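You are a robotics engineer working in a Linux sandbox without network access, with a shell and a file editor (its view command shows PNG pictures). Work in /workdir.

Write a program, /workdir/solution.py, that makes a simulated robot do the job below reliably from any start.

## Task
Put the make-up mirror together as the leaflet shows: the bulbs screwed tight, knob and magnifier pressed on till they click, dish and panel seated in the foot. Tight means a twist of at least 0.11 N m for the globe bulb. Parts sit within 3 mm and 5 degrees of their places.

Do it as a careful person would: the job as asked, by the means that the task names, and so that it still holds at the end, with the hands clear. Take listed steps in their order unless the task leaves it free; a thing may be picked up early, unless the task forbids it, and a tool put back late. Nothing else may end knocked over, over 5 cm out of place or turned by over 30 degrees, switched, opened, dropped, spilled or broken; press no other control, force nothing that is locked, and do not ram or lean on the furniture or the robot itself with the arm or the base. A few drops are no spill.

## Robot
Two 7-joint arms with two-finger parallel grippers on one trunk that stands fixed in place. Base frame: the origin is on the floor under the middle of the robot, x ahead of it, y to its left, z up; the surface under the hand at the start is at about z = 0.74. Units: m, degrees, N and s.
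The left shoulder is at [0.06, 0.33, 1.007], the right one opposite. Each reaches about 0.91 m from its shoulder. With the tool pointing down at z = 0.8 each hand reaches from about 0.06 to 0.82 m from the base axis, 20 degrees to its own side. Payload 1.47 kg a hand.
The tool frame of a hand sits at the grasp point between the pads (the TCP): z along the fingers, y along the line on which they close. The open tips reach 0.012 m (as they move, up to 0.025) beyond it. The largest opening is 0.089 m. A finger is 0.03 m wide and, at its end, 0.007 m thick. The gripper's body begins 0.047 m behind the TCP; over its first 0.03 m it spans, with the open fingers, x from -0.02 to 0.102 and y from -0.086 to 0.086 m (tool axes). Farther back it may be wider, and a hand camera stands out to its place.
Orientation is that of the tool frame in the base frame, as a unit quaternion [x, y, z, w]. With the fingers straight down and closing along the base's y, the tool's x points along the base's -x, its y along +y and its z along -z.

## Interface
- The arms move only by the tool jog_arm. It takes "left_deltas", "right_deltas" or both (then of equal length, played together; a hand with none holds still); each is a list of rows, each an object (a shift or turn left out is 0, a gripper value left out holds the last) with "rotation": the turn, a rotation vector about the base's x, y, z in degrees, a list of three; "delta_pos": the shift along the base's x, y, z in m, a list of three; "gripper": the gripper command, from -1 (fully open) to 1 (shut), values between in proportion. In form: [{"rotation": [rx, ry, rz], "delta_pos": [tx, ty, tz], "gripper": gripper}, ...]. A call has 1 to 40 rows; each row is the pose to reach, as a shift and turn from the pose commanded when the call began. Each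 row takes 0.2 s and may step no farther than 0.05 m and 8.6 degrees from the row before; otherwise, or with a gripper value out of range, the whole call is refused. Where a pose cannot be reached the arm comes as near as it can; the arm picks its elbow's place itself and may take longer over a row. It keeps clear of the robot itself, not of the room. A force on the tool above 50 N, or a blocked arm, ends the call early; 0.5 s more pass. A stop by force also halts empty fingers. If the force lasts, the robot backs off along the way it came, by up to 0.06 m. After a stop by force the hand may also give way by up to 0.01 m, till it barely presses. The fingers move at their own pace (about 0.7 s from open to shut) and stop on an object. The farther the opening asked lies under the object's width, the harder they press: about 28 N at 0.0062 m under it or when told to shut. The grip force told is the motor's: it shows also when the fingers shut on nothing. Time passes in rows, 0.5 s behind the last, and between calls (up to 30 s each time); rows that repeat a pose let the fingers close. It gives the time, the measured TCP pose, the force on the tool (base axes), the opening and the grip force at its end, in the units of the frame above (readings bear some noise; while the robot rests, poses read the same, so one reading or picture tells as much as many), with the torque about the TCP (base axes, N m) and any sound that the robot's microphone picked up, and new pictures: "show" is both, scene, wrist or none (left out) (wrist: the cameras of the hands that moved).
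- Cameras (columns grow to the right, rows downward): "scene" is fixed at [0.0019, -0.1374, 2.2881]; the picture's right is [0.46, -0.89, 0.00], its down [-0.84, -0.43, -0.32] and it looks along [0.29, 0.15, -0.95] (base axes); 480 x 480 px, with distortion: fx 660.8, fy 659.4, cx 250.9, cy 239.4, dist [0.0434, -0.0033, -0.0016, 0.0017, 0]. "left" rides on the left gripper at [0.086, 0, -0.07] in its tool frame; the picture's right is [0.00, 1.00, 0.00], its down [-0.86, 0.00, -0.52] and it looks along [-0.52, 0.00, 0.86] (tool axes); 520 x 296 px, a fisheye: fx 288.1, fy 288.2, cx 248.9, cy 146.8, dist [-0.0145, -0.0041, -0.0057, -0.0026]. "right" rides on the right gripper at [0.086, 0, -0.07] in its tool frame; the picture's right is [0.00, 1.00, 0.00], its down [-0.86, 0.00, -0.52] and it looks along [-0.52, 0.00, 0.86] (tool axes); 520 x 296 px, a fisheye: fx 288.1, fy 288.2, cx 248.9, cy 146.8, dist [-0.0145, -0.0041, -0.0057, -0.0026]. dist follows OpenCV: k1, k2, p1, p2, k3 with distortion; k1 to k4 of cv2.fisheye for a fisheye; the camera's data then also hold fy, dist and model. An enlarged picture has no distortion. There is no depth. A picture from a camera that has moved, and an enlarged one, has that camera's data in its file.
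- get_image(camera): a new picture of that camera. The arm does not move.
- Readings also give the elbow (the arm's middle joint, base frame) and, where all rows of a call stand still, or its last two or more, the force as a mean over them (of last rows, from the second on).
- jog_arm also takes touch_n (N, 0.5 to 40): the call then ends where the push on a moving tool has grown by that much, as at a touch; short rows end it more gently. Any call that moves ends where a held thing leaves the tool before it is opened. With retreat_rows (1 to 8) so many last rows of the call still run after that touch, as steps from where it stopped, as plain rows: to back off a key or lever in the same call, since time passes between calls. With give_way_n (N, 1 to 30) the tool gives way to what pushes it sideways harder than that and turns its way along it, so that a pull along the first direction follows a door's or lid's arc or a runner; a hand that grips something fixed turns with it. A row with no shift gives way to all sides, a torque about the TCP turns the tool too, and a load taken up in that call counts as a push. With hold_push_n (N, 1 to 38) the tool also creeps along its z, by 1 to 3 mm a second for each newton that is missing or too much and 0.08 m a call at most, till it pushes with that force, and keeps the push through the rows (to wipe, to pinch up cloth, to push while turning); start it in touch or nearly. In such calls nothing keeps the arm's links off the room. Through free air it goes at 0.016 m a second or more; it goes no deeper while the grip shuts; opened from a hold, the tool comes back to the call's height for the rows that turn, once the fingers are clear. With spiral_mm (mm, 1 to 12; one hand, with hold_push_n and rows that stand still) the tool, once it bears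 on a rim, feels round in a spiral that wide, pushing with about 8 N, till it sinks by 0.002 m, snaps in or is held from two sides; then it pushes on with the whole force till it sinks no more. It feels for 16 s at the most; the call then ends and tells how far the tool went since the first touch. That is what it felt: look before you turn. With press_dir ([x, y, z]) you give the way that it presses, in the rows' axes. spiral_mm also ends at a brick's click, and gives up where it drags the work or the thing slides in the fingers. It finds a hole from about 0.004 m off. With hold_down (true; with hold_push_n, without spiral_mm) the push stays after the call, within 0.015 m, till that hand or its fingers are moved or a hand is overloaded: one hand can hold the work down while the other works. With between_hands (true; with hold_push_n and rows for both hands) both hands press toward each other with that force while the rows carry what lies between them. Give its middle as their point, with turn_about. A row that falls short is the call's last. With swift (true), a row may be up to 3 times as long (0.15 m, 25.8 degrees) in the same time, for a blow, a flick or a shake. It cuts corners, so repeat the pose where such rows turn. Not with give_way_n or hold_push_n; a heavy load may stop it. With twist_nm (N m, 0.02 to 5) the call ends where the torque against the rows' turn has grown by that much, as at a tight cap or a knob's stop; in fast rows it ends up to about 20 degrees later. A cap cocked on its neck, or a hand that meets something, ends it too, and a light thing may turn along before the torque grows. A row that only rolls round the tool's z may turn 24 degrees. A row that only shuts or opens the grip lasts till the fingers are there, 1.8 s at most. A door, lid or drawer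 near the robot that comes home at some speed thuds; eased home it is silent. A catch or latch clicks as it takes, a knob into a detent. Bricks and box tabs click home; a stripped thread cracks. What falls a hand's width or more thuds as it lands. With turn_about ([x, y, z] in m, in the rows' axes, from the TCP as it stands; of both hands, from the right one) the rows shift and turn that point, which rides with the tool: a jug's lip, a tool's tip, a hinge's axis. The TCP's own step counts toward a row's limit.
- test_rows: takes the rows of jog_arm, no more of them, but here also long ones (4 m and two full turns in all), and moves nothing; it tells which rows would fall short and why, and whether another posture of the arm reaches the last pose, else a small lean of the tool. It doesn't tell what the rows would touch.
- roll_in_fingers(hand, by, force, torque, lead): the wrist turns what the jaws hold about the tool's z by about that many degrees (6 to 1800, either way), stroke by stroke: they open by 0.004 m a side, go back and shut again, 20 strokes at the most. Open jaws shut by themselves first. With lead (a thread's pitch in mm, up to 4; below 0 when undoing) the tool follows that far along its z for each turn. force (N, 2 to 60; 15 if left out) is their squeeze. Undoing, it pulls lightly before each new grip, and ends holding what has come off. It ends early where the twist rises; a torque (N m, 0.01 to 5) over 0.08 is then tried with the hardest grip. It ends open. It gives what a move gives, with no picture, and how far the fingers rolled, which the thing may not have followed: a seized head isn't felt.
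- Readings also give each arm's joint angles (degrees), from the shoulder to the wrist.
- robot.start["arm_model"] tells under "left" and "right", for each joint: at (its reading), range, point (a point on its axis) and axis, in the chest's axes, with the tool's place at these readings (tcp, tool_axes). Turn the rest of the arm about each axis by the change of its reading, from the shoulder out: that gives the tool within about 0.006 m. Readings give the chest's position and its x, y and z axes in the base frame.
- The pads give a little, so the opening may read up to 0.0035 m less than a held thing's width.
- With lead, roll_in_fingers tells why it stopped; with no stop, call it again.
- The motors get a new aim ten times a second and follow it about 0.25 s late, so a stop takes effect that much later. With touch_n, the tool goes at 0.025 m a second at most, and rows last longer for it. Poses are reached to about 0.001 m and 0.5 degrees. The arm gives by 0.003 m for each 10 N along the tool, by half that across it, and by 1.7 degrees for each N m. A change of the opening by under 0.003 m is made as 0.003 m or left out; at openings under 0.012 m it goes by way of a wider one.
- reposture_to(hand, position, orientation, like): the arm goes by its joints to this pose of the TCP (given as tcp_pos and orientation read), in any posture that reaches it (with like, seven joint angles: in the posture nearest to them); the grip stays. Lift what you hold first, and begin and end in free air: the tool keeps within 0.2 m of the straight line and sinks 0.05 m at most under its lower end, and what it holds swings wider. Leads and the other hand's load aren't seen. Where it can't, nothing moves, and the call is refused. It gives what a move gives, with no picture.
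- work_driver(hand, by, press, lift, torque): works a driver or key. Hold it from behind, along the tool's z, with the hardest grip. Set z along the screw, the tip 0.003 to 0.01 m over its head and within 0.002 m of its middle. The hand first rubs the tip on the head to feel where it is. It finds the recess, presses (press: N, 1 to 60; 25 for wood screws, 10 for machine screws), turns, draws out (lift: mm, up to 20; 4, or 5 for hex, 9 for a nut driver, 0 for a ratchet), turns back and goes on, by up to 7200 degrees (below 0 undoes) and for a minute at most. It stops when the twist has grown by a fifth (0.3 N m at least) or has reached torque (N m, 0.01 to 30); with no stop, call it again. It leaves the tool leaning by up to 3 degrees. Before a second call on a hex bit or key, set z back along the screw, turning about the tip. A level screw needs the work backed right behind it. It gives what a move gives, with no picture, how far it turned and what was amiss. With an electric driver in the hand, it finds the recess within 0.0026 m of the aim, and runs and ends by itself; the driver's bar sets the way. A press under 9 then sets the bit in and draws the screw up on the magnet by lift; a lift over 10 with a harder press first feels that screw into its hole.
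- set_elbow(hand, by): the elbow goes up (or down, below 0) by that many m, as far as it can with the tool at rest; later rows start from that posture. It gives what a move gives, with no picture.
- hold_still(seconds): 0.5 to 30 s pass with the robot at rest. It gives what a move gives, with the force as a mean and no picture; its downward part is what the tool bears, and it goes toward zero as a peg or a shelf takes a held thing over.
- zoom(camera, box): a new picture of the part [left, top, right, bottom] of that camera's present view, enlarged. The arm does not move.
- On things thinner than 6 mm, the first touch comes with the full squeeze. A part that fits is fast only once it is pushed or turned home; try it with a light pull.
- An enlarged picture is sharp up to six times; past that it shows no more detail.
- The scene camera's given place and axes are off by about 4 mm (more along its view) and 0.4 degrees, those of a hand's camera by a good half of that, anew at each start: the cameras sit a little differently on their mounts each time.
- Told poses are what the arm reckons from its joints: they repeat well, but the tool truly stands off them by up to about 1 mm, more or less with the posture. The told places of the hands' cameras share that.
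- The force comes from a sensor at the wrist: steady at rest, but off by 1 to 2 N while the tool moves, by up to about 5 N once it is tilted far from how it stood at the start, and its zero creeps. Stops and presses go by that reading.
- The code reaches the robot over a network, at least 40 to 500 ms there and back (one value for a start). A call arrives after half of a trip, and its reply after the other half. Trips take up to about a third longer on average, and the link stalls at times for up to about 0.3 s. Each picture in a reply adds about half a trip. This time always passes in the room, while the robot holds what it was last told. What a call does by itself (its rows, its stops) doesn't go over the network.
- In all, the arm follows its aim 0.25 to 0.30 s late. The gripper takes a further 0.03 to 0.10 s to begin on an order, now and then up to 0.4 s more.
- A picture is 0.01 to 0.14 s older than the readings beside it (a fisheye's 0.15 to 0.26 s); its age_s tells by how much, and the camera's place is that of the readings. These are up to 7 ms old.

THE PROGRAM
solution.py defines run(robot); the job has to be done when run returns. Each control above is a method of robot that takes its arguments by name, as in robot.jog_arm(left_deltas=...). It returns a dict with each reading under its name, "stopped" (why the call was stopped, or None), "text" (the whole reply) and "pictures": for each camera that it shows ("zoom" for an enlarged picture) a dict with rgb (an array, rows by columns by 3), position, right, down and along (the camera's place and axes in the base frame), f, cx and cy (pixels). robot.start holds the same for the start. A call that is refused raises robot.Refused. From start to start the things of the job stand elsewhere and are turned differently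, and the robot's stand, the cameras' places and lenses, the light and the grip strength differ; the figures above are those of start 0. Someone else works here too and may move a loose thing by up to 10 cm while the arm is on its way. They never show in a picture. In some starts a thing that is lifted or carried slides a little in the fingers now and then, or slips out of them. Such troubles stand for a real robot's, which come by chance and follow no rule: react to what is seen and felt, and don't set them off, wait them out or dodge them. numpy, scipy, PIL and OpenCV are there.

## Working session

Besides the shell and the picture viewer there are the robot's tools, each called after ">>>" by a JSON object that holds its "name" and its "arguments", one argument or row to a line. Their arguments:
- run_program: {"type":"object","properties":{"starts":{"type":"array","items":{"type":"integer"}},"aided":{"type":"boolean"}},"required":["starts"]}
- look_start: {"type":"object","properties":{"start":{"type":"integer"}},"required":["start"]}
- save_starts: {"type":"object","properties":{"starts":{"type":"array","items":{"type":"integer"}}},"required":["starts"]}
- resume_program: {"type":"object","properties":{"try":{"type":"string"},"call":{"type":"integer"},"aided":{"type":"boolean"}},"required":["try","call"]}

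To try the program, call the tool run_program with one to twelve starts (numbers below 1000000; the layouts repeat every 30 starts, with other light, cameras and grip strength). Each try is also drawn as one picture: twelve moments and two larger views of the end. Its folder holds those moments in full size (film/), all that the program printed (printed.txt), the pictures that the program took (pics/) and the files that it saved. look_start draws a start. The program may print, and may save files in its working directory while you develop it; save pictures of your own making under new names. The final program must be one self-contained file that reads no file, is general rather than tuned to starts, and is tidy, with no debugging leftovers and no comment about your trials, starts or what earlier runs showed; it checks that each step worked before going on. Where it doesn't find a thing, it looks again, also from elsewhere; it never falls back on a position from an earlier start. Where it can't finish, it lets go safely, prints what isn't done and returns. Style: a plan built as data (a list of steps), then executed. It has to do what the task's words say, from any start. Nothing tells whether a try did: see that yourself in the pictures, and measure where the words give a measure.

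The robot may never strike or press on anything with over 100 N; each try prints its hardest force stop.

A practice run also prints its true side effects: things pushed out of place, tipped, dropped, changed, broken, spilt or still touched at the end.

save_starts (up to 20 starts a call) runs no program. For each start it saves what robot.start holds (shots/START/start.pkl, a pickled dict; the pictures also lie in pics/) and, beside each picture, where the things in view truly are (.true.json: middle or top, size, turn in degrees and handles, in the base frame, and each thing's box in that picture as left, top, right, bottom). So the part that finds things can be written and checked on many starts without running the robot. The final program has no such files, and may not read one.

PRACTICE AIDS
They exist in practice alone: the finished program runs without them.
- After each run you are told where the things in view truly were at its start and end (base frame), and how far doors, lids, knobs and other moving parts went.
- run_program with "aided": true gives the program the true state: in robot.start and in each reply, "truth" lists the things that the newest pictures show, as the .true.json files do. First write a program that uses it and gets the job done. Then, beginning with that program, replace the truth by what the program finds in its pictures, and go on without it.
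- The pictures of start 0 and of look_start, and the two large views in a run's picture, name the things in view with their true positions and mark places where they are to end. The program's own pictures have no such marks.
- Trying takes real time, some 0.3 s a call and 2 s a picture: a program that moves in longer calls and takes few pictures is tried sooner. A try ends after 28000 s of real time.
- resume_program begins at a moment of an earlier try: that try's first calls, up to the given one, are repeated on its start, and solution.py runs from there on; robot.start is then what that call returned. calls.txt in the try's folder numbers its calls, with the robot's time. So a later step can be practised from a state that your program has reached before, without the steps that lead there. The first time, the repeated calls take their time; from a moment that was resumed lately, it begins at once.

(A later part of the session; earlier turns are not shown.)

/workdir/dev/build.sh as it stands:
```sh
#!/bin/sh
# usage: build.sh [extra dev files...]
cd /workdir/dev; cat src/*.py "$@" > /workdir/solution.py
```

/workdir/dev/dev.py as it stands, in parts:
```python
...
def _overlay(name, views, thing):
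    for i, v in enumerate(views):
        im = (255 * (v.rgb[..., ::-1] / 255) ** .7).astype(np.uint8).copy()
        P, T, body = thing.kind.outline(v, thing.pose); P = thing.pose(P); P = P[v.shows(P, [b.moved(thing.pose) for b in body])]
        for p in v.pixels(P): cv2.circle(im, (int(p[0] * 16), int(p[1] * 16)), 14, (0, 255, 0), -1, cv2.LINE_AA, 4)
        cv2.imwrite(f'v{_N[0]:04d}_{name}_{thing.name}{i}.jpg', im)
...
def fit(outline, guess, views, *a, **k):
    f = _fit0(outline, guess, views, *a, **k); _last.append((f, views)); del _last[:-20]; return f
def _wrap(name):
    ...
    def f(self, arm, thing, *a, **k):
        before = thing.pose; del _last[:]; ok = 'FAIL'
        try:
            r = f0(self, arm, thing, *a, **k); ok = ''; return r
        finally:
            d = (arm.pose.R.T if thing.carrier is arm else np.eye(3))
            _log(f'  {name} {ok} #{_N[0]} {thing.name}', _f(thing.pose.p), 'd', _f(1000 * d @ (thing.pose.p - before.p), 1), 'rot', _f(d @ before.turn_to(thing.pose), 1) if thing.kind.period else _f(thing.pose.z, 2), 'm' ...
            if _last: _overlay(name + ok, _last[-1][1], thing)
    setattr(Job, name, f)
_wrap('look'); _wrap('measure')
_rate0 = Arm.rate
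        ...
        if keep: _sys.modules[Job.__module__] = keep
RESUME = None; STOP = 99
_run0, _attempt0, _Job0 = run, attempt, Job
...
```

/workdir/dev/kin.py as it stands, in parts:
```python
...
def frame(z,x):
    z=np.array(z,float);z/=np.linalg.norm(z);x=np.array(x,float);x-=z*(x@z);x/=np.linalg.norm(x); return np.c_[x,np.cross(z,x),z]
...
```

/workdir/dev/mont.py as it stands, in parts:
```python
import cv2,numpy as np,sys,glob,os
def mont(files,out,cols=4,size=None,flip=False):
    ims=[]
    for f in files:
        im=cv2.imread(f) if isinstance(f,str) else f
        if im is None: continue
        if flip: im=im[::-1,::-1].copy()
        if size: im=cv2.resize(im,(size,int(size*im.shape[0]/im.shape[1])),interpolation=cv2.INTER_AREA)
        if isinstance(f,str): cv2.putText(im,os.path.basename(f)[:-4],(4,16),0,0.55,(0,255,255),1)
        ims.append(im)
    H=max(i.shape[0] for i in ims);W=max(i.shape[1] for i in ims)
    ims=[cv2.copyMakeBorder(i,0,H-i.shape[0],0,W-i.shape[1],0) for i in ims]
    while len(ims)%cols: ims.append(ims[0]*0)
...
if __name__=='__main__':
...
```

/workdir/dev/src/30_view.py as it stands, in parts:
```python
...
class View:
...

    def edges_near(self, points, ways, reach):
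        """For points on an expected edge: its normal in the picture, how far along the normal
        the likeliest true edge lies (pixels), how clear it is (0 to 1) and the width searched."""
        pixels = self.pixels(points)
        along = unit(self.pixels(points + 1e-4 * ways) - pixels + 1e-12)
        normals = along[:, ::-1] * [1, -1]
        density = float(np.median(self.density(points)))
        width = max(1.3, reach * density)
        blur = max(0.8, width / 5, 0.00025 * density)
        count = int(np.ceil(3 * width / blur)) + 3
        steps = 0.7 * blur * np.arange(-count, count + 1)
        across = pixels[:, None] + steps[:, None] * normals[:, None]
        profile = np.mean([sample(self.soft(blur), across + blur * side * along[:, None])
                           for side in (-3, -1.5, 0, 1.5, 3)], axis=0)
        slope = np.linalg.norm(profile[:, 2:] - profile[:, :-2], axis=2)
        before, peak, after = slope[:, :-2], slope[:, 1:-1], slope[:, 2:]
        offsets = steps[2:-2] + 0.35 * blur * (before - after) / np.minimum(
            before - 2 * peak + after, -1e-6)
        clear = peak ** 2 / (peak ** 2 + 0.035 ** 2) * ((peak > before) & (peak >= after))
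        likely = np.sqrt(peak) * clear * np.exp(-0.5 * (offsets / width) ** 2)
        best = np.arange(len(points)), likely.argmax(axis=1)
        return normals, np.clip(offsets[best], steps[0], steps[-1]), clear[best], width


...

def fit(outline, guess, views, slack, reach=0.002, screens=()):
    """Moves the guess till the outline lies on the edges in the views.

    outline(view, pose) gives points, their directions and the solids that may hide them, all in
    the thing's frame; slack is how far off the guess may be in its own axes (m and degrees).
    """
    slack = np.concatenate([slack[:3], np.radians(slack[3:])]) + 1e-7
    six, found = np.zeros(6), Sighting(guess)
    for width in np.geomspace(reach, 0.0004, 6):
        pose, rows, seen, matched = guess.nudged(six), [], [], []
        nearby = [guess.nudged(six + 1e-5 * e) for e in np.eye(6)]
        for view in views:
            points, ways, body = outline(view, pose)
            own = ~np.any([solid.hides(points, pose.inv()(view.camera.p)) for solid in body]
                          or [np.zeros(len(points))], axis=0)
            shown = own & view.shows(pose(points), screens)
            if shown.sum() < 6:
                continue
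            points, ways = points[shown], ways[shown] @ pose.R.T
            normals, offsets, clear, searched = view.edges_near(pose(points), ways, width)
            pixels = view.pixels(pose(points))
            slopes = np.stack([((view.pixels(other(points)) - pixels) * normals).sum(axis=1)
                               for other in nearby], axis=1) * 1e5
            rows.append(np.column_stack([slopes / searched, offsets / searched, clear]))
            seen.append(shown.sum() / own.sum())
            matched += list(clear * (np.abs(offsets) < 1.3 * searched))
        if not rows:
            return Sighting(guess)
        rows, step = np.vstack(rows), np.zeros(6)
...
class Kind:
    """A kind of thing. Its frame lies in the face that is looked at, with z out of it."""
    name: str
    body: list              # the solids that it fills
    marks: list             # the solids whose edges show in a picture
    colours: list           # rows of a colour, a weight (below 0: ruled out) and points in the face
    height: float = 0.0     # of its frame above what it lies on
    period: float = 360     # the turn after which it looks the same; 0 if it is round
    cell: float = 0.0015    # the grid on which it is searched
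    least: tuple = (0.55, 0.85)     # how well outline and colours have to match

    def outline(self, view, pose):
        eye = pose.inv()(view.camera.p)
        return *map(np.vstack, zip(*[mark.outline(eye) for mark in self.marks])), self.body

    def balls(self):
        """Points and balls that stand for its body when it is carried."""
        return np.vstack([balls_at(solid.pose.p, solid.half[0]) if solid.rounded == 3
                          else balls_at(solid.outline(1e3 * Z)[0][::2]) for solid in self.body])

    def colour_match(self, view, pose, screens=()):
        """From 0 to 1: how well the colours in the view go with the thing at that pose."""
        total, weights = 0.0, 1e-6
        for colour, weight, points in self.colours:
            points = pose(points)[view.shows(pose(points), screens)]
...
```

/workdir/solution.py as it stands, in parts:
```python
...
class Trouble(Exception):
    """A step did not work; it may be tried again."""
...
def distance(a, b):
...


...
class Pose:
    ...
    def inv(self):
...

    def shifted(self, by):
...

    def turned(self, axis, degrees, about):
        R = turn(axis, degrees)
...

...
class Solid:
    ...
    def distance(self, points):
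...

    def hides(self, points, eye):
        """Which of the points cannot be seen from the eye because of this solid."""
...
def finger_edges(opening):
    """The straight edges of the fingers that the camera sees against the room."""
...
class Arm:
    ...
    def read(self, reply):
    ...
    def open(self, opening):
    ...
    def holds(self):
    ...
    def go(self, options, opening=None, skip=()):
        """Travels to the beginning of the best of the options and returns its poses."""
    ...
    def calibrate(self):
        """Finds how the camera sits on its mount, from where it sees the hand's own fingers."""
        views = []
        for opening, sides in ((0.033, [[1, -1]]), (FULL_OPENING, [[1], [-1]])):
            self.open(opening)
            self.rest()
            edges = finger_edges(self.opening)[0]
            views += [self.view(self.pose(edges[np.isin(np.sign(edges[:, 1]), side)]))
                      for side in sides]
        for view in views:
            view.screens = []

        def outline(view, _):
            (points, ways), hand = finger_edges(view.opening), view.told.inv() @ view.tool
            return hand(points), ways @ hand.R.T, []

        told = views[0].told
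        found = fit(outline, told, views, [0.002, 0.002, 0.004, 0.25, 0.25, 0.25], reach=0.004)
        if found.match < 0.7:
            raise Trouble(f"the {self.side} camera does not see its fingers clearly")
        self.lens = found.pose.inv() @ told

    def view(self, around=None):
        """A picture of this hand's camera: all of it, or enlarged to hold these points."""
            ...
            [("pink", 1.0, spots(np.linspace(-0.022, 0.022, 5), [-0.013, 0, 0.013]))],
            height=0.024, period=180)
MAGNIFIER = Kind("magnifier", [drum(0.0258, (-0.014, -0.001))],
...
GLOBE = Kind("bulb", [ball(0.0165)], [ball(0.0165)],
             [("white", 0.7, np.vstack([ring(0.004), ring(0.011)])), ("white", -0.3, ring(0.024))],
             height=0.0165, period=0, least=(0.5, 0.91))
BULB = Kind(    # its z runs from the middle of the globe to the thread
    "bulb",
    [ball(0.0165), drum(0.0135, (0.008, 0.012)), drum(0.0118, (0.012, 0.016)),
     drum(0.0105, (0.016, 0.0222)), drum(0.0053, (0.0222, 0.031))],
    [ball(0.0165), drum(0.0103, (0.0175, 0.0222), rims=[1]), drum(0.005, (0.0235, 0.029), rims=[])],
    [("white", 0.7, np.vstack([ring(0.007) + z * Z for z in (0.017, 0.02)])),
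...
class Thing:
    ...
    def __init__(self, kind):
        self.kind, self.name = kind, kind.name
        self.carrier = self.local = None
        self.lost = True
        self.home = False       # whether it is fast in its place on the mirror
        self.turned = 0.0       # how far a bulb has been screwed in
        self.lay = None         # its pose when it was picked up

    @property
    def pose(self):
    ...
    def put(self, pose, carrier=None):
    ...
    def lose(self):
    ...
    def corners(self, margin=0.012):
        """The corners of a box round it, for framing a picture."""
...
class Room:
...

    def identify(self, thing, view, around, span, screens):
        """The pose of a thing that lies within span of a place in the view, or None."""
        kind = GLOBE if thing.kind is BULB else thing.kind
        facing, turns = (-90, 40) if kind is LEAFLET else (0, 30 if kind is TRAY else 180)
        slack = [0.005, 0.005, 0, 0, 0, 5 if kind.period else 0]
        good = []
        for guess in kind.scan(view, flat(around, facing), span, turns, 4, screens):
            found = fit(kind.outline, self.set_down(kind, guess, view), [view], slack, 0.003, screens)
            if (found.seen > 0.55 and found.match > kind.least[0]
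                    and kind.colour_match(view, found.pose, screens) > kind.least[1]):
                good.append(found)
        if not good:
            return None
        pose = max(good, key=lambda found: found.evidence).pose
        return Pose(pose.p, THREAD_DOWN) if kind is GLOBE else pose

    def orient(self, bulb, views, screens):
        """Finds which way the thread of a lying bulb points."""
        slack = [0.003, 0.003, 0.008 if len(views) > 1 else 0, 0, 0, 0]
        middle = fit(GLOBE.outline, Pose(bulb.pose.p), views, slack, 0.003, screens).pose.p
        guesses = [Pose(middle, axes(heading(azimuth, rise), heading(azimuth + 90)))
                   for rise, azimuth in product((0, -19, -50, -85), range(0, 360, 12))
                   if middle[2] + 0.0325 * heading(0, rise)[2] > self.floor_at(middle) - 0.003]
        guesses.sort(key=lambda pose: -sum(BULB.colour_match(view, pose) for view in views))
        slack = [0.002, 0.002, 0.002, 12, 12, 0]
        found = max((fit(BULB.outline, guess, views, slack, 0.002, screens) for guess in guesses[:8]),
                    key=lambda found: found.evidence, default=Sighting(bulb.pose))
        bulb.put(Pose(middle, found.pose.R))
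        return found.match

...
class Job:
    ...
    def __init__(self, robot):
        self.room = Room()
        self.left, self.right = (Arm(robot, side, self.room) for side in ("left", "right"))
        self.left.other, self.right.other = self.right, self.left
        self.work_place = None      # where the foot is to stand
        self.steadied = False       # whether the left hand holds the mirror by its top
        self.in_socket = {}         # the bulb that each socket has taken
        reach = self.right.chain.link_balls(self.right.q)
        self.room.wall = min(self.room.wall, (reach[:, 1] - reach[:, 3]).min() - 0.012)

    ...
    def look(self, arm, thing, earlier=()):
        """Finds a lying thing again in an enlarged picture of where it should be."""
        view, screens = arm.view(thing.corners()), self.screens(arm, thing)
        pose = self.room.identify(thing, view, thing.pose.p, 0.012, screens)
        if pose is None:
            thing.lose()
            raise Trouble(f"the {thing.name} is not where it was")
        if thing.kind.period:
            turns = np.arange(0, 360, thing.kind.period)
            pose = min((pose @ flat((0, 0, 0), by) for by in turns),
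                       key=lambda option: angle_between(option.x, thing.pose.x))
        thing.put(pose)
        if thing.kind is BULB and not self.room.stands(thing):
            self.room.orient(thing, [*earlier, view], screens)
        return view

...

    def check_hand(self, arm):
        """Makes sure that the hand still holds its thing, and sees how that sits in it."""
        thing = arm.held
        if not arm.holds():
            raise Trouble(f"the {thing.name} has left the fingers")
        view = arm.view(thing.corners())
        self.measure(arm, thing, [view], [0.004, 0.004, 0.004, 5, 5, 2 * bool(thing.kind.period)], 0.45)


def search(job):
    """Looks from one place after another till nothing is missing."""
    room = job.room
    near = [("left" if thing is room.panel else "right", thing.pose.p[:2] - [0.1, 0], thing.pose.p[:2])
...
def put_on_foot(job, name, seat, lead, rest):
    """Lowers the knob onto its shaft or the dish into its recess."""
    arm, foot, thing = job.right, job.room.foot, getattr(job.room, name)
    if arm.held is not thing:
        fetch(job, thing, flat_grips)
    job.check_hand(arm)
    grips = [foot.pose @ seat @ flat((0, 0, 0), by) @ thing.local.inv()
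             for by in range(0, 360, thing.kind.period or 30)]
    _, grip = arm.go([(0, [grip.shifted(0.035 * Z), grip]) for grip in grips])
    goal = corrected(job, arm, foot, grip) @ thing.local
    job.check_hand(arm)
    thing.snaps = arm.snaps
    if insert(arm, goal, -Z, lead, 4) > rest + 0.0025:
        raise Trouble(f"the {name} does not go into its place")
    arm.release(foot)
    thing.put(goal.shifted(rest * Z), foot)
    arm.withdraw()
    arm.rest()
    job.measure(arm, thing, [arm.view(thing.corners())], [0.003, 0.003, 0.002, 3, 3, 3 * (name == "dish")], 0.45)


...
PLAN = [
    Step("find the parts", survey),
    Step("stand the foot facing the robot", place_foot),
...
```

View /workdir/dev/m.png

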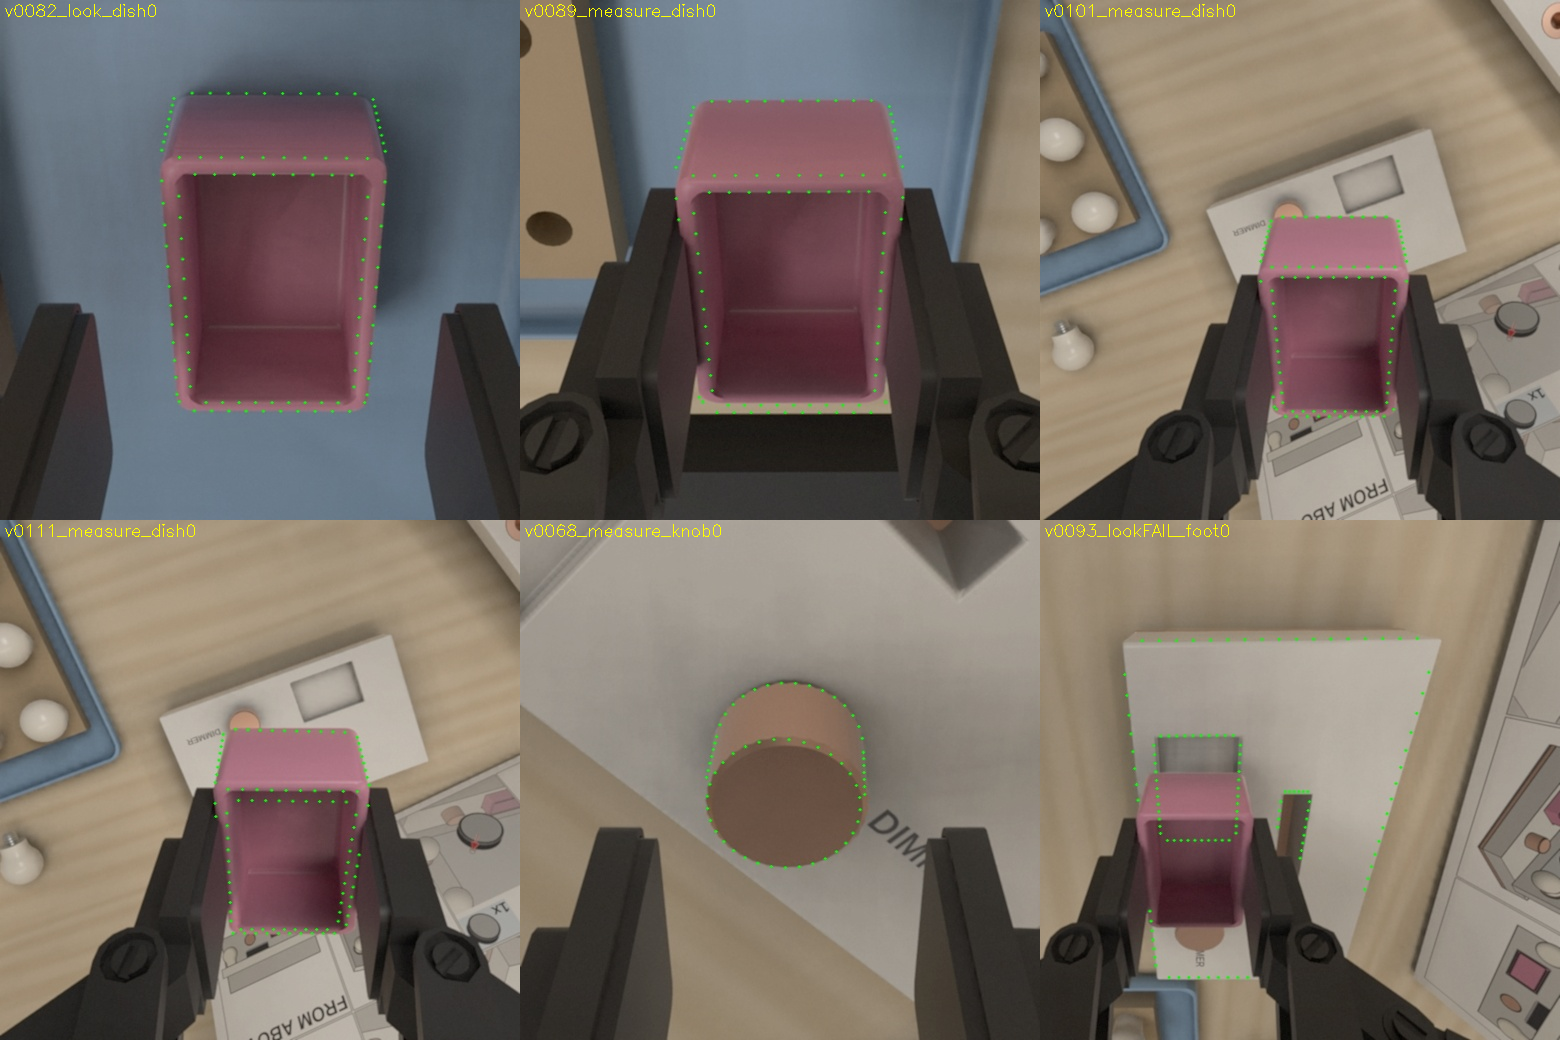

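```bash
cd /workdir/dev; cat > ed.py <<'EOF'
"""tiny helper: rep(file, old, new)"""
import glob
def rep(f, old, new, n=1):
    p = glob.glob(f'/workdir/dev/src/{f}*.py')[0] if f[0].isdigit() else f'/workdir/dev/{f}'
    s = open(p).read()
    assert s.count(old) == n, (f, s.count(old), old[:70])
    open(p, 'w').write(s.replace(old, new))
def func(f, name, new):
    """replace the def (function or method) called name by new"""
    import re
    p = glob.glob(f'/workdir/dev/src/{f}*.py')[0]
    L = open(p).read().split('\n')
    idx = [i for i, l in enumerate(L) if re.match(r'\s*(def|class) ' + name + r'\b', l)]
    assert len(idx) == 1, (name, idx)
    i = idx[0]; ind = len(L[i]) - len(L[i].lstrip()); j = i + 1
    while j < len(L) and (not L[j].strip() or len(L[j]) - len(L[j].lstrip()) > ind): j += 1
    while not L[j - 1].strip(): j -= 1
    if not new:
        while j < len(L) and not L[j].strip(): j += 1
    L[i:j] = new.strip('\n').split('\n') if new else []
    open(p, 'w').write('\n'.join(L))
EOF
python3 - <<'EOF'
from ed import *
rep('30','def edges_near(self, points, ways, reach):','def edges_near(self, points, ways, reach, contrast):')
rep('30','slope = np.linalg.norm(profile[:, 2:] - profile[:, :-2], axis=2)','slope = np.linalg.norm((profile[:, 2:] - profile[:, :-2]) * contrast, axis=2)')
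rep('30','''def fit(outline, guess, views, slack, reach=0.002, screens=()):
    """Moves the guess till the outline lies on the edges in the views.

    outline(view, pose) gives points, their directions and the solids that may hide them, all in
    the thing's frame; slack is how far off the guess may be in its own axes (m and degrees).
    """''','''def fit(kind, guess, views, slack, reach=0.002, screens=()):
    """Moves the guess till the kind's outline lies on the edges in the views; slack is how far
    off the guess may be in its own axes (m and degrees), reach how far away edges are sought."""''')
rep('30','''            points, ways, body = outline(view, pose)
            own = ~np.any([solid.hides(points, pose.inv()(view.camera.p)) for solid in body]
                          or [np.zeros(len(points))], axis=0)
''','''            points, ways = kind.outline(view, pose)
            own = np.ones(len(points), bool)
            for solid in kind.body:
                own &= ~solid.hides(points, pose.inv()(view.camera.p))
''')
rep('30','''            normals, offsets, clear, searched = view.edges_near(pose(points), ways, width)
''','''            normals, offsets, clear, searched = view.edges_near(pose(points), ways, width,
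                                                                kind.contrast)
''')
rep('30','''    least: tuple = (0.55, 0.85)     # how well outline and colours have to match

    def outline(self, view, pose):
        eye = pose.inv()(view.camera.p)
        return *map(np.vstack, zip(*[mark.outline(eye) for mark in self.marks])), self.body
''','''    least: tuple = (0.55, 0.85)     # how well outline and colours have to match
    contrast: tuple = (1, 1, 1)     # the weights of lightness, blueness and greenness at its edges

    def outline(self, view, pose):
        """Points on its edges and their directions, in its own frame."""
        eye = pose.inv()(view.camera.p)
        return map(np.vstack, zip(*[mark.outline(eye) for mark in self.marks]))
''')
open('src/30_view.py','a').write('''
class OwnFingers(Kind):
    """The fingers that a hand camera sees, in the frame of the camera as it is told."""

    def outline(self, view, pose):
        (points, ways), hand = finger_edges(view.opening), view.told.inv() @ view.tool
        return hand(points), ways @ hand.R.T


''')
rep('20','''            view.screens = []

        def outline(view, _):
            (points, ways), hand = finger_edges(view.opening), view.told.inv() @ view.tool
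            return hand(points), ways @ hand.R.T, []

        told = views[0].told
        found = fit(outline, told, views, [0.002, 0.002, 0.004, 0.25, 0.25, 0.25], reach=0.004)
''','''            view.screens = []
        told, fingers = views[0].told, OwnFingers("fingers", [], [], [])
        found = fit(fingers, told, views, [0.002, 0.002, 0.004, 0.25, 0.25, 0.25], reach=0.004)
''')
rep('40','height=0.024, period=180)','height=0.024, period=180, contrast=(0.3, 0.3, 2.5))')
rep('50','fit(kind.outline,','fit(kind,'); rep('50','fit(GLOBE.outline,','fit(GLOBE,'); rep('50','fit(BULB.outline,','fit(BULB,')
rep('50','def identify(self, thing, view, around, span, screens):','def identify(self, thing, view, around, span, screens, least_seen=0.55):')
rep('50','found.seen > 0.55','found.seen > least_seen')
rep('60','thing.pose.p, 0.012, screens)','thing.pose.p, 0.012, screens, 0.3)')
func('60','measure','''
    def sight(self, arm, thing, views, slack, drifts=()):
        """The best fit of a thing that is held or mounted: where it is thought to be, unless a
        wider search, also from places to which it may have drifted, matches clearly better."""
        screens = self.screens(arm, thing)
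        close = fit(thing.kind, thing.pose, views, slack, 0.001, screens)
        wide = max((fit(thing.kind, guess, views, slack, max(slack[:3]), screens)
                    for guess in (thing.pose, *drifts)), key=lambda found: found.evidence)
        return wide if wide.match > close.match + 0.04 else close

    def measure(self, arm, thing, views, slack, drifts=()):
        """Corrects the pose of a thing that is held or mounted, from pictures."""
        found = self.sight(arm, thing, views, slack, drifts)
        if found.match < 0.5:
            raise Trouble(f"the {thing.name} is not seen clearly")
        thing.put(found.pose, thing.carrier)

    def confirm(self, arm, thing):
        """Makes sure that a part sits where it has been put."""
        found = self.sight(arm, thing, [arm.view(thing.corners())], [0.003, 0.003, 0.001, 1, 1, 2])
        if found.match < 0.45 or distance(found.pose.p, thing.pose.p) > 0.004:
            thing.lose()
            raise Trouble(f"the {thing.name} does not sit in its place")
''')
func('60','check_hand','''
    def check_hand(self, arm):
        """Makes sure that the hand still holds its thing, and sees how that sits in it."""
        thing = arm.held
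        if not arm.holds():
            raise Trouble(f"the {thing.name} has left the fingers")
        pose, across = thing.pose, arm.pose.y
        drifts = [pose.shifted(-by * Z) for by in (0.005, 0.01)]
        drifts += [pose.turned(across, by, pose.p) for by in (-12, 12)]
        slack = [0.003, 0.003, 0.003, 4, 4, 2 * bool(thing.kind.period)]
        self.measure(arm, thing, [arm.view(thing.corners())], slack, drifts)
''')
rep('80','''    job.measure(arm, thing, [arm.view(thing.corners())], [0.003, 0.003, 0.002, 3, 3, 3 * (name == "dish")], 0.45)
''','''    job.confirm(arm, thing)
''')
rep('50','''        self.lay = None         # its pose when it was picked up
''','''        self.lay = None         # its pose when it was picked up
        self.snaps = 0          # how many catches had been heard before it was put on
''')
rep('60','''        self.in_socket''','''        self.unloaded = 0.0         # the upward force that this hand read before it took hold
        self.in_socket''')
func('80','survey','')
rep('90','"find the parts", survey','"find the parts", search')
rep('dev.py','P, T, body = thing.kind.outline(v, thing.pose); P','P, T = thing.kind.outline(v, thing.pose); body = thing.kind.body; P')
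rep('dev.py',"_wrap('look'); _wrap('measure')","_wrap('look'); _wrap('measure'); _wrap('confirm')")
rep('dev.py',"for x in _last[:3]], 2)","for x in _last[:6]], 2)")
rep('dev.py',"RESUME = None; STOP = 99","exec(open('/workdir/dev/cfg.py').read())")
EOF
cat > go.sh <<'EOF'
#!/bin/sh
# go.sh [run step [stop]] : build with the harness
cd /workdir/dev
if [ -n "$1" ] && [ "$1" != "-" ]; then echo "RESUME=('$1',$2); STOP=${3:-99}" > cfg.py; grep "== step $2 " /workdir/runs/$1/log.txt; else echo "RESUME=None; STOP=${2:-99}" > cfg.py; fi
sh build.sh dev.py; python3 -m py_compile /workdir/solution.py && python3 -m pyflakes /workdir/solution.py 2>/dev/null | head
EOF
chmod +x go.sh; ./go.sh 020_start0 4; sed -n 75,80p /workdir/runs/020_start0/calls.txt | cut -c1-200
```

```text
== step 4 seat the dish at call 77 120s real 124
75 116.2 s jog_arm
76 118.4 s jog_arm
77 119.8 s jog_arm
78 122.1 s reposture_to
79 123.4 s jog_arm
80 124.5 s hold_still
```

>>> {"name": "resume_program", "arguments": {
  "try": "020_start0",
  "call": 77
}}

```text
start 0: the program ran to its end; ended at 315 s after 118 calls; force stops 0; side effects: vm panel is still touched; picture: runs/021_start0/film.png
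truly, at the start (base frame, m): mirror foot middle [0.395, 0.127, 0.762], turned -104.0 degrees; mirror panel middle [0.377, 0.424, 0.782], turned -68.0 degrees; pink ring dish middle [0.362, -0.177, 0.756], turned 0.0 degrees; globe bulb middle [0.312, -0.049, 0.771], turned 90.0 degrees; globe bulb middle [0.374, -0.049, 0.771], turned 90.0 degrees; globe bulb middle [0.436, -0.049, 0.771], turned 90.0 degrees; globe bulb middle [0.539, -0.135, 0.756], turned 175.0 degrees; globe bulb middle [0.433, -0.317, 0.756], turned -161.0 degrees; globe bulb middle [0.436, -0.106, 0.771], turned 90.0 degrees; dimmer knob middle [0.296, -0.177, 0.752], turned 90.0 degrees; round magnifier middle [0.449, -0.189, 0.751], turned -53.0 degrees; mirror leaflet middle [0.73, 0.202, 0.873], turned -85.0 degrees; blue parts tray middle [0.374, -0.121, 0.749], turned -90.0 degrees; foam mirror rest middle [0.39, 0.43, 0.755], turned -68.0 degrees
truly, at the end (base frame, m): mirror foot middle [0.524, 0.132, 0.762], turned -91.0 degrees; mirror panel middle [0.536, 0.132, 0.882], turned -91.0 degrees; pink ring dish middle [0.495, 0.169, 0.78], turned 89.0 degrees; globe bulb middle [0.312, -0.049, 0.771], turned 90.0 degrees; globe bulb middle [0.374, -0.049, 0.771], turned 90.0 degrees; globe bulb middle [0.436, -0.049, 0.771], turned 90.0 degrees; globe bulb middle [0.539, -0.135, 0.756], turned 175.0 degrees; globe bulb middle [0.433, -0.317, 0.756], turned -161.0 degrees; globe bulb middle [0.436, -0.106, 0.771], turned 90.0 degrees; dimmer knob middle [0.494, 0.096, 0.785], turned 119.0 degrees; round magnifier middle [0.449, -0.189, 0.751], turned -53.0 degrees; blue parts tray middle [0.374, -0.121, 0.749], turned -90.0 degrees; mirror leaflet middle [0.73, 0.202, 0.873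], turned -85.0 degrees; foam mirror rest middle [0.39, 0.43, 0.755], turned -67.0 degrees
screw in bulb 1: the bulb is not where it was
screw in bulb 1: the bulb is not where it was
screw in bulb 1: the bulb is not where it was
screw in bulb 1: the bulb is not where it was
screw in bulb 1: the bulb is not where it was
Not done: screw in bulb 1; screw in bulb 2; screw in bulb 3; screw in bulb 4; screw in bulb 5; screw in bulb 6; put the magnifier on its peg; press the magnifier till it clicks
```

```bash
cd /workdir/dev; cat /workdir/runs/021_start0/log.txt | cut -c1-200 | sed -n 1,125p
```

```text
== step 4 seat the dish at call 77 0s real 0
  rate take 90 options cost 1.3 0.1s [0.00 0.00 -1.00] [1.00 -0.00 0.00]
   .78 122s r rep [0.3609 -0.1775 0.8438] w0.0000 F [0.4 0.0 -0.1] Tz-0.01 [13 -14 14 154 5 40 23] 
   .79 123s r jog [0.3609 -0.1765 0.8439] w0.0476 F [0.0 0.1 0.0] Tz-0.01 j7 23 
   .81 129s r jog [0.3606 -0.1765 0.8088] w0.0476 F [0.0 -0.1 -0.1] Tz-0.01 j7 24 {'touch_n': 5}
  look  #82 dish [0.3614 -0.1773 0.7680] d [0.7 -0.5 -0.0] rot [0.0 0.0 -0.5] m [0.74 0.41] seen [1.00]
   .83 130s r jog [0.3612 -0.1777 0.8090] w0.0476 F [0.0 -0.1 0.0] Tz-0.01 j7 24 
   .84 131s r jog [0.3612 -0.1776 0.8090] w0.0476 F [0.0 0.0 0.1] Tz-0.01 j7 24 
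   .85 135s r jog [0.3616 -0.1773 0.7784] w0.0476 F [-0.1 0.0 0.1] Tz-0.01 j7 27 {'touch_n': 5}
   .86 136s r jog [0.3613 -0.1774 0.7782] w0.0340 F [0.0 0.1 0.3] Tz-0.01 j7 27 
   .87 137s r jog [0.3614 -0.1773 0.7989] w0.0340 F [0.0 0.1 -0.4] Tz-0.01 j7 25 
   .88 138s r jog [0.3610 -0.1770 0.8438] w0.0340 F [-0.2 -0.3 0.0] Tz-0.01 j7 23 
  measure  #89 dish [0.3598 -0.1767 0.8314] d [-1.2 -0.3 2.2] rot [0.6 -1.5 0.3] m [0.67 0.58 0.58 0.67 0.67 0.58] seen [0.82]
   .90 141s r rep [0.4647 -0.0013 0.9248] w0.0340 F [0.0 0.0 -0.3] Tz-0.01 [30 12 8 110 3 58 -9] 
   .91 142s r rep [0.4947 0.1686 0.8394] w0.0340 F [-0.2 -0.2 -0.3] Tz-0.02 [48 44 1 74 -0 60 -41] 
  look  #93 foot [0.5247 0.1310 0.7740] d [0.8 -0.4 -0.0] rot [-0.0 -0.0 -0.1] m [0.93] seen [0.51]
  measure  #94 dish [0.4948 0.1677 0.8271] d [0.2 0.4 -0.5] rot [-0.4 -0.1 -0.4] m [0.64 0.55 0.63 0.44 0.64 0.55] seen [0.83]
   .95 145s r jog [0.4951 0.1684 0.8144] w0.0340 F [0.1 0.2 0.2] Tz-0.01 j7 -41 
   .96 146s r jog [0.4951 0.1685 0.8141] w0.0340 F [-0.1 0.0 0.0] Tz-0.02 j7 -40 
   .97 150s r jog [0.4951 0.1674 0.8029] w0.0340 F [-0.2 -0.2 0.7] Tz-0.01 j7 -40 {'touch_n': 4} STOP
   .98 150s r jog [0.4951 0.1674 0.8029] w0.0428 F [-0.2 0.0 0.1] Tz-0.01 j7 -40 
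   .99 152s r jog [0.4943 0.1688 0.8390] w0.0428 F [-0.1 -0.1 -0.3] Tz-0.01 j7 -41 
  confirm  #101 dish [0.4952 0.1674 0.7920] d [0.0 0.0 0.0] rot [0.0 0.0 0.0] m [0.80 0.77] seen [0.86]
== step 5 seat the panel at call 101 153s real 32
   .102 156s r rep [0.3302 -0.2504 1.0796] w0.0428 F [-0.1 0.0 0.2] Tz-0.01 [-5 -40 14 132 9 88 -39] 
   .104 165s l rep [0.3738 0.4154 0.9862] w0.0888 F [-0.1 -0.1 0.5] Tz0.01 [-8 -18 2 132 -12 80 157] 
  look  #106 panel [0.3909 0.4295 0.7880] d [0.6 0.6 -0.0] rot [0.0 0.0 0.1] m [0.98] seen [1.00]
   .107 168s l jog [0.3738 0.4153 0.9862] w0.0540 F [0.0 0.1 0.5] Tz0.01 j7 157 
   .108 173s l rep [0.3736 0.5758 0.8938] w0.0540 F [0.2 0.2 0.3] Tz0.00 [-60 17 -1 117 40 88 -56] 
  measure  #110 panel [0.3906 0.4295 0.7880] d [-0.3 -0.1 0.0] rot [-0.0 0.0 -0.0] m [0.94 0.94] seen [0.84]
   .111 176s l jog [0.3792 0.5595 0.8129] w0.0540 F [0.0 0.4 0.5] Tz0.01 j7 -63 
   .112 182s l jog [0.3949 0.5226 0.7838] w0.0540 F [-0.2 0.3 0.4] Tz-0.00 j7 -64 {'touch_n': 5}
   .113 183s l jog [0.3946 0.5228 0.7947] w0.0540 F [-0.1 0.3 -1.6] Tz-0.03 j7 -64 
   .114 184s l jog [0.3944 0.5237 0.8072] w0.0544 F [-0.3 0.6 -1.4] Tz-0.03 j7 -65 
   .115 186s l jog [0.3944 0.5242 0.8191] w0.0540 F [0.0 0.5 -1.7] Tz-0.03 j7 -66 
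   .116 187s l jog [0.3940 0.5241 0.8335] w0.0540 F [0.1 -0.1 -1.9] Tz-0.05 j7 -66 
   .117 188s l jog [0.3931 0.5262 0.8290] w0.0444 F [0.0 -0.6 -1.4] Tz-0.04 j7 -66 
   .118 189s l jog [0.3922 0.5284 0.8245] w0.0336 F [0.2 -0.4 -1.4] Tz-0.04 j7 -66 
   .119 190s l jog [0.3913 0.5304 0.8189] w0.0240 F [0.6 0.2 -1.3] Tz-0.03 j7 -67 
   .120 191s l jog [0.3913 0.5307 0.8174] w0.0180 F [0.2 -0.8 0.8] Tz-0.02 j7 -67 
   .121 192s l jog [0.3913 0.5305 0.8173] w0.0180 F [0.9 -0.7 0.5] Tz-0.01 j7 -67 
   .122 194s l jog [0.3887 0.5374 0.8490] w0.0180 F [0.1 0.4 -4.4] Tz0.16 j7 -67 
   .123 197s l jog [0.3890 0.5376 1.0186] w0.0180 F [-0.2 0.2 -4.8] Tz0.13 j7 -52 
   .124 201s l jog [0.3885 0.5378 1.0188] w0.0180 F [0.3 0.2 -4.4] Tz-0.06 j7 -140 
   .125 202s l rep [0.5403 0.2308 0.9854] w0.0180 F [-0.3 0.3 -4.1] Tz-0.06 [-32 26 15 113 71 98 -139] 
  rate aim_camera 48 options cost 1.3 0.2s [0.43 0.22 -0.87] [-0.90 0.11 -0.42]
   .127 206s r rep [0.3814 0.0967 0.9578] w0.0428 F [0.1 -0.1 0.8] Tz-0.01 [36 -1 19 130 -28 29 -99] 
  rate aim_camera 48 options cost 1.1 0.2s [0.87 0.39 -0.30] [0.49 -0.69 0.53]
   .130 210s r rep [0.3952 0.0108 0.9159] w0.0428 F [0.4 -0.2 0.4] Tz0.01 [34 -6 22 153 -135 45 -146] 
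  measure  #132 foot [0.5251 0.1319 0.7740] d [0.4 0.8 -0.0] rot [-0.0 -0.0 -0.1] m [0.94 0.94] seen [0.69]
  measure  #132 panel [0.5308 0.1304 0.9447] d [0.4 -0.4 -0.8] rot [0.1 -0.4 0.2] m [0.86 0.86] seen [0.65]
   .133 213s l jog [0.5407 0.2332 0.9707] w0.0180 F [0.0 0.4 -4.2] Tz-0.05 j7 -140 
   .134 214s l jog [0.5412 0.2323 0.9704] w0.0180 F [0.1 0.4 -4.0] Tz-0.06 j7 -140 
  measure  #135 panel [0.5303 0.1312 0.9300] d [-0.0 -0.4 0.2] rot [-0.1 0.0 -0.0] m [0.83 0.83] seen [0.66]
   .136 215s l jog [0.5399 0.2327 0.9663] w0.0180 F [-0.1 -0.2 -4.0] Tz-0.04 j7 -140 
   .137 216s l jog [0.5409 0.2338 0.9674] w0.0180 F [-0.1 0.0 -4.3] Tz-0.05 j7 -140 
   .138 221s l jog [0.5413 0.2330 0.9349] w0.0180 F [0.6 -0.1 -3.3] Tz0.08 j7 -143 {'touch_n': 6} STOP
   .139 222s l jog [0.5413 0.2329 0.9351] w0.0376 F [0.0 0.2 0.3] Tz-0.06 j7 -143 
   .140 224s l jog [0.5415 0.2933 0.9346] w0.0376 F [-0.2 -0.1 0.4] Tz-0.06 j7 -142 
== step 6 steady the mirror at call 140 224s real 106
   .141 227s l rep [0.3595 0.2989 1.0948] w0.0376 F [-0.3 -0.4 0.4] Tz0.01 [-25 -8 7 110 28 116 -21] 
   .142 231s l rep [0.5388 0.1306 1.0742] w0.0376 F [-0.2 0.2 0.6] Tz-0.01 [23 8 -1 90 0 82 112] 
   .143 232s l jog [0.5386 0.1321 1.0738] w0.0448 F [0.1 -0.1 0.5] Tz-0.01 j7 112 
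   .145 241s l jog [0.5395 0.1317 1.0043] w0.0448 F [0.0 0.1 0.7] Tz0.00 j7 112 {'touch_n': 5}
   .146 242s l jog [0.5395 0.1317 1.0042] w0.0180 F [-0.3 0.2 0.4] Tz-0.01 j7 112 
   .147 243s l jog [0.5396 0.1317 1.0042] w0.0180 F [-0.7 0.4 3.9] Tz-0.01 j7 112 
   .148 244s l jog [0.5398 0.1317 1.0042] w0.0180 F [-1.0 0.6 5.1] Tz-0.01 j7 112 
  rate aim_camera 48 options cost 0.4 0.0s [0.90 0.33 -0.27] [0.43 -0.70 0.58]
   .149 245s r rep [0.3904 0.0228 0.9565] w0.0428 F [0.3 -0.3 0.2] Tz0.01 [44 -10 16 151 -123 45 -158] 
  rate aim_camera 48 options cost 1.0 0.2s [0.43 0.22 -0.87] [-0.90 0.11 -0.42]
   .152 249s r rep [0.3872 0.0977 0.9994] w0.0428 F [0.2 0.1 0.5] Tz-0.01 [44 -4 12 126 -23 34 -104] 
  measure  #154 panel [0.5305 0.1318 0.8948] d [0.4 -0.0 -1.2] rot [-0.0 0.3 -0.0] m [0.83 0.83] seen [0.74]
== step 7 screw in bulb 1 at call 154 250s real 132
  rate take 120 options cost 0.4 0.1s [0.00 0.00 -1.00] [-0.71 0.71 0.00]
   .155 252s r rep [0.3107 -0.0497 0.8593] w0.0428 F [-0.4 0.0 -0.1] Tz-0.01 [46 -8 2 145 1 43 -87] 
   .156 253s r jog [0.3119 -0.0492 0.8594] w0.0468 F [-0.1 0.3 0.1] Tz-0.01 j7 -87 
   .158 259s r jog [0.3104 -0.0491 0.8247] w0.0468 F [-0.1 0.3 0.2] Tz-0.02 j7 -87 {'touch_n': 5}
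  look FAIL #159 bulb [0.3114 -0.0489 0.7795] d [0.0 0.0 0.0] rot [-0.00 -0.00 -1.00] m [0.84] seen [1.00]
!! screw in bulb 1: the bulb is not where it was
   .161 261s r jog [0.3114 -0.0488 0.8591] w0.0468 F [-0.1 0.2 0.1] Tz-0.01 j7 -88 
   .162 264s r rep [0.2694 -0.0359 1.0671] w0.0468 F [-0.8 0.3 -0.1] Tz-0.01 [50 -8 0 107 6 98 -149] 
  stock 0s wall -0.500 bulb [0.311 -0.050 0.780] -180
  rate take 120 options cost 0.6 0.4s [0.00 0.00 -1.00] [-0.97 -0.26 0.00]
   .165 267s r rep [0.3735 -0.0499 0.8592] w0.0468 F [0.0 0.4 0.1] Tz-0.02 [45 -0 -3 136 0 44 -153] 
   .167 273s r jog [0.3731 -0.0493 0.8248] w0.0468 F [0.0 0.5 0.4] Tz-0.02 j7 -154 {'touch_n': 5}
  look FAIL #168 bulb [0.3732 -0.0494 0.7795] d [0.0 0.0 0.0] rot [-0.00 -0.00 -1.00] m [0.82] seen [1.00]
!! screw in bulb 1: the bulb is not where it was
   .170 276s r jog [0.3727 -0.0496 0.8587] w0.0468 F [-0.1 0.4 -0.1] Tz-0.01 j7 -153 
   .171 278s r rep [0.3312 -0.0359 1.0673] w0.0468 F [-0.2 0.4 0.0] Tz0.00 [44 1 1 98 4 100 -154] 
  stock 0s wall -0.500 bulb [0.373 -0.050 0.780] -180
  rate take 120 options cost 0.7 0.4s [0.00 0.00 -1.00] [-0.87 -0.50 0.00]
   .174 281s r rep [0.3103 -0.0493 0.8592] w0.0468 F [-0.2 0.3 0.3] Tz-0.01 [45 -8 3 145 1 43 -162] 
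   .176 287s r jog [0.3101 -0.0497 0.8246] w0.0468 F [-0.3 0.1 0.3] Tz-0.02 j7 -162 {'touch_n': 5}
  look FAIL #177 bulb [0.3106 -0.0495 0.7795] d [0.0 0.0 0.0] rot [-0.00 -0.00 -1.00] m [0.88 0.16] seen [1.00]
!! screw in bulb 1: the bulb is not where it was
   .179 290s r jog [0.3108 -0.0498 0.8593] w0.0468 F [-0.2 0.1 0.0] Tz-0.01 j7 -162 
   .180 292s r rep [0.2688 -0.0364 1.0667] w0.0468 F [-0.1 0.3 -0.2] Tz-0.01 [45 -8 5 107 6 98 -149] 
  stock 0s wall -0.500 bulb [0.311 -0.049 0.780] -180
  rate take 120 options cost 0.6 0.4s [0.00 0.00 -1.00] [-0.97 -0.26 0.00]
   .183 295s r rep [0.3106 -0.0494 0.8594] w0.0468 F [-0.3 0.4 0.7] Tz-0.01 [42 -8 6 145 1 43 -147] 
   .185 301s r jog [0.3107 -0.0492 0.8244] w0.0468 F [0.0 0.1 0.2] Tz-0.01 j7 -147 {'touch_n': 5}
  look FAIL #186 bulb [0.3107 -0.0493 0.7795] d [0.0 0.0 0.0] rot [-0.00 -0.00 -1.00] m [0.86] seen [1.00]
!! screw in bulb 1: the bulb is not where it was
   .188 304s r jog [0.3110 -0.0498 0.8594] w0.0468 F [-0.1 0.1 0.4] Tz-0.01 j7 -148 
   .189 306s r rep [0.2692 -0.0360 1.0665] w0.0468 F [-0.2 0.2 0.2] Tz0.01 [43 -8 7 107 6 99 -150] 
  stock 0s wall -0.500 bulb [0.311 -0.049 0.780] -180
  rate take 120 options cost 0.6 0.4s [0.00 0.00 -1.00] [-0.97 -0.26 0.00]
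   .192 309s r rep [0.3108 -0.0492 0.8591] w0.0468 F [0.0 0.0 0.2] Tz-0.01 [47 -8 1 145 0 43 -147] 
   .194 315s r jog [0.3108 -0.0498 0.8249] w0.0468 F [-0.1 0.2 0.6] Tz-0.01 j7 -147 {'touch_n': 5}
  look FAIL #195 bulb [0.3109 -0.0494 0.7795] d [0.0 0.0 0.0] rot [-0.00 -0.00 -1.00] m [0.88] seen [1.00]
!! screw in bulb 1: the bulb is not where it was
!! Not done: screw in bulb 1; screw in bulb 2; screw in bulb 3; screw in bulb 4; screw in bulb 5; screw in bulb 6; put the magnifier on its peg; press the magnifier till it clicks
== end 195 calls 315s real 227
```

View /workdir/runs/021_start0/film.png

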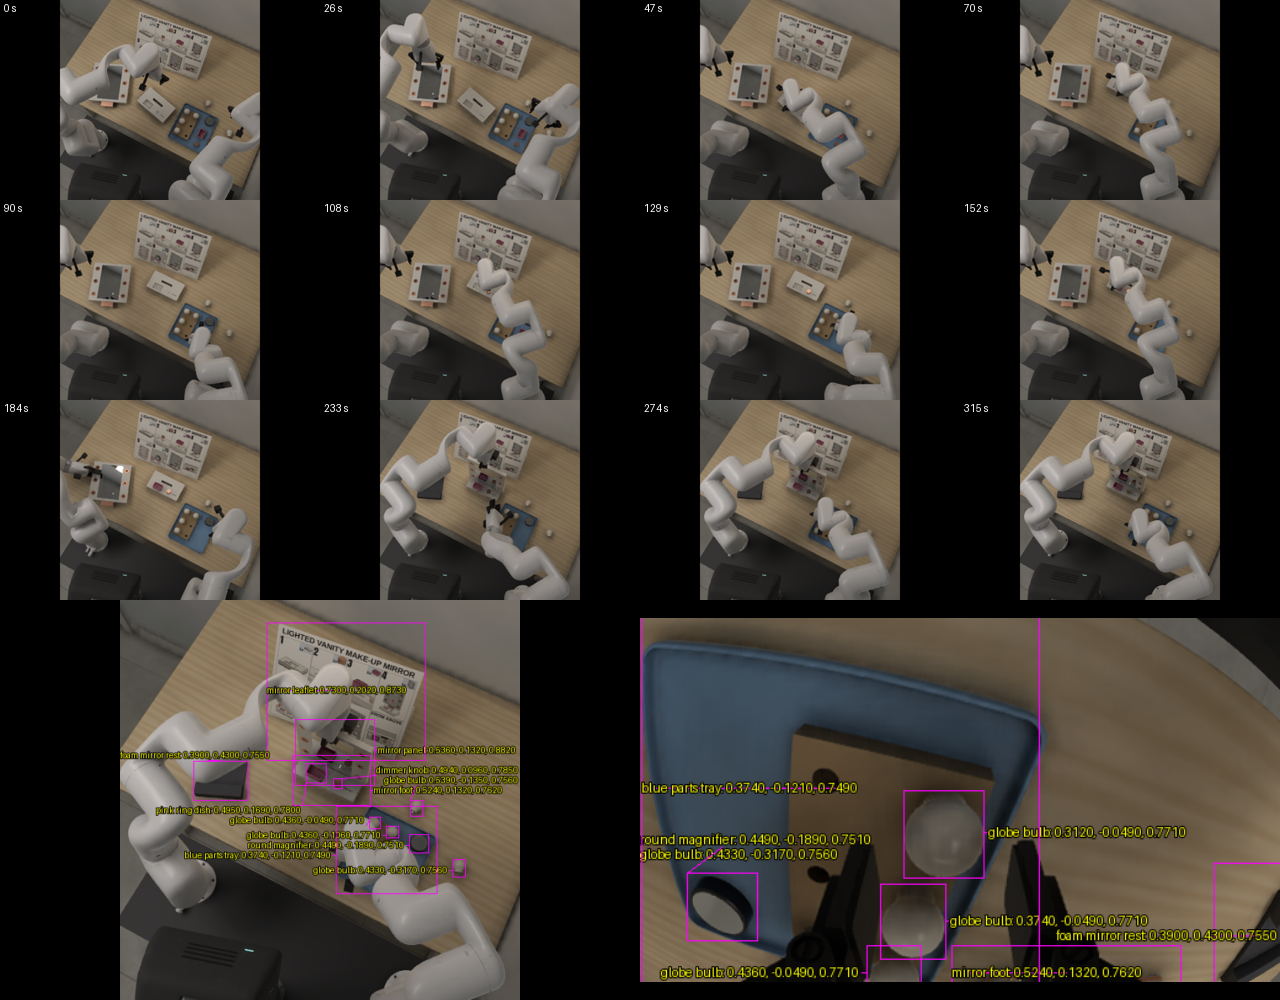

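```bash
cd /workdir/dev; R=/workdir/runs/021_start0; python3 mont.py 3 520 $R/v0089_measure_dish0.jpg $R/v0101_confirm_dish0.jpg $R/v0132_measure_panel0.jpg $R/v0132_measure_panel1.jpg $R/v0154_measure_panel0.jpg $R/v0159_lookFAIL_bulb0.jpg; ls $R/pics | sed -n 1,60p | tr '\n' ' '
```

```text
102_zoom.json 102_zoom.png 110_zoom.json 110_zoom.png 115_zoom.json 115_zoom.png 116_zoom.json 116_zoom.png 124_zoom.json 124_zoom.png 130_zoom.json 130_zoom.png 135_left.json 135_left.png 157_zoom.json 157_zoom.png 160_zoom.json 160_zoom.png 163_zoom.json 163_zoom.png 182_zoom.json 182_zoom.png 185_zoom.json 185_zoom.png 190_zoom.json 190_zoom.png 196_right.json 196_right.png 200_zoom.json 200_zoom.png 206_right.json 206_right.png 210_zoom.json 210_zoom.png 216_right.json 216_right.png 220_zoom.json 220_zoom.png 226_right.json 226_right.png 230_zoom.json 230_zoom.png 
```

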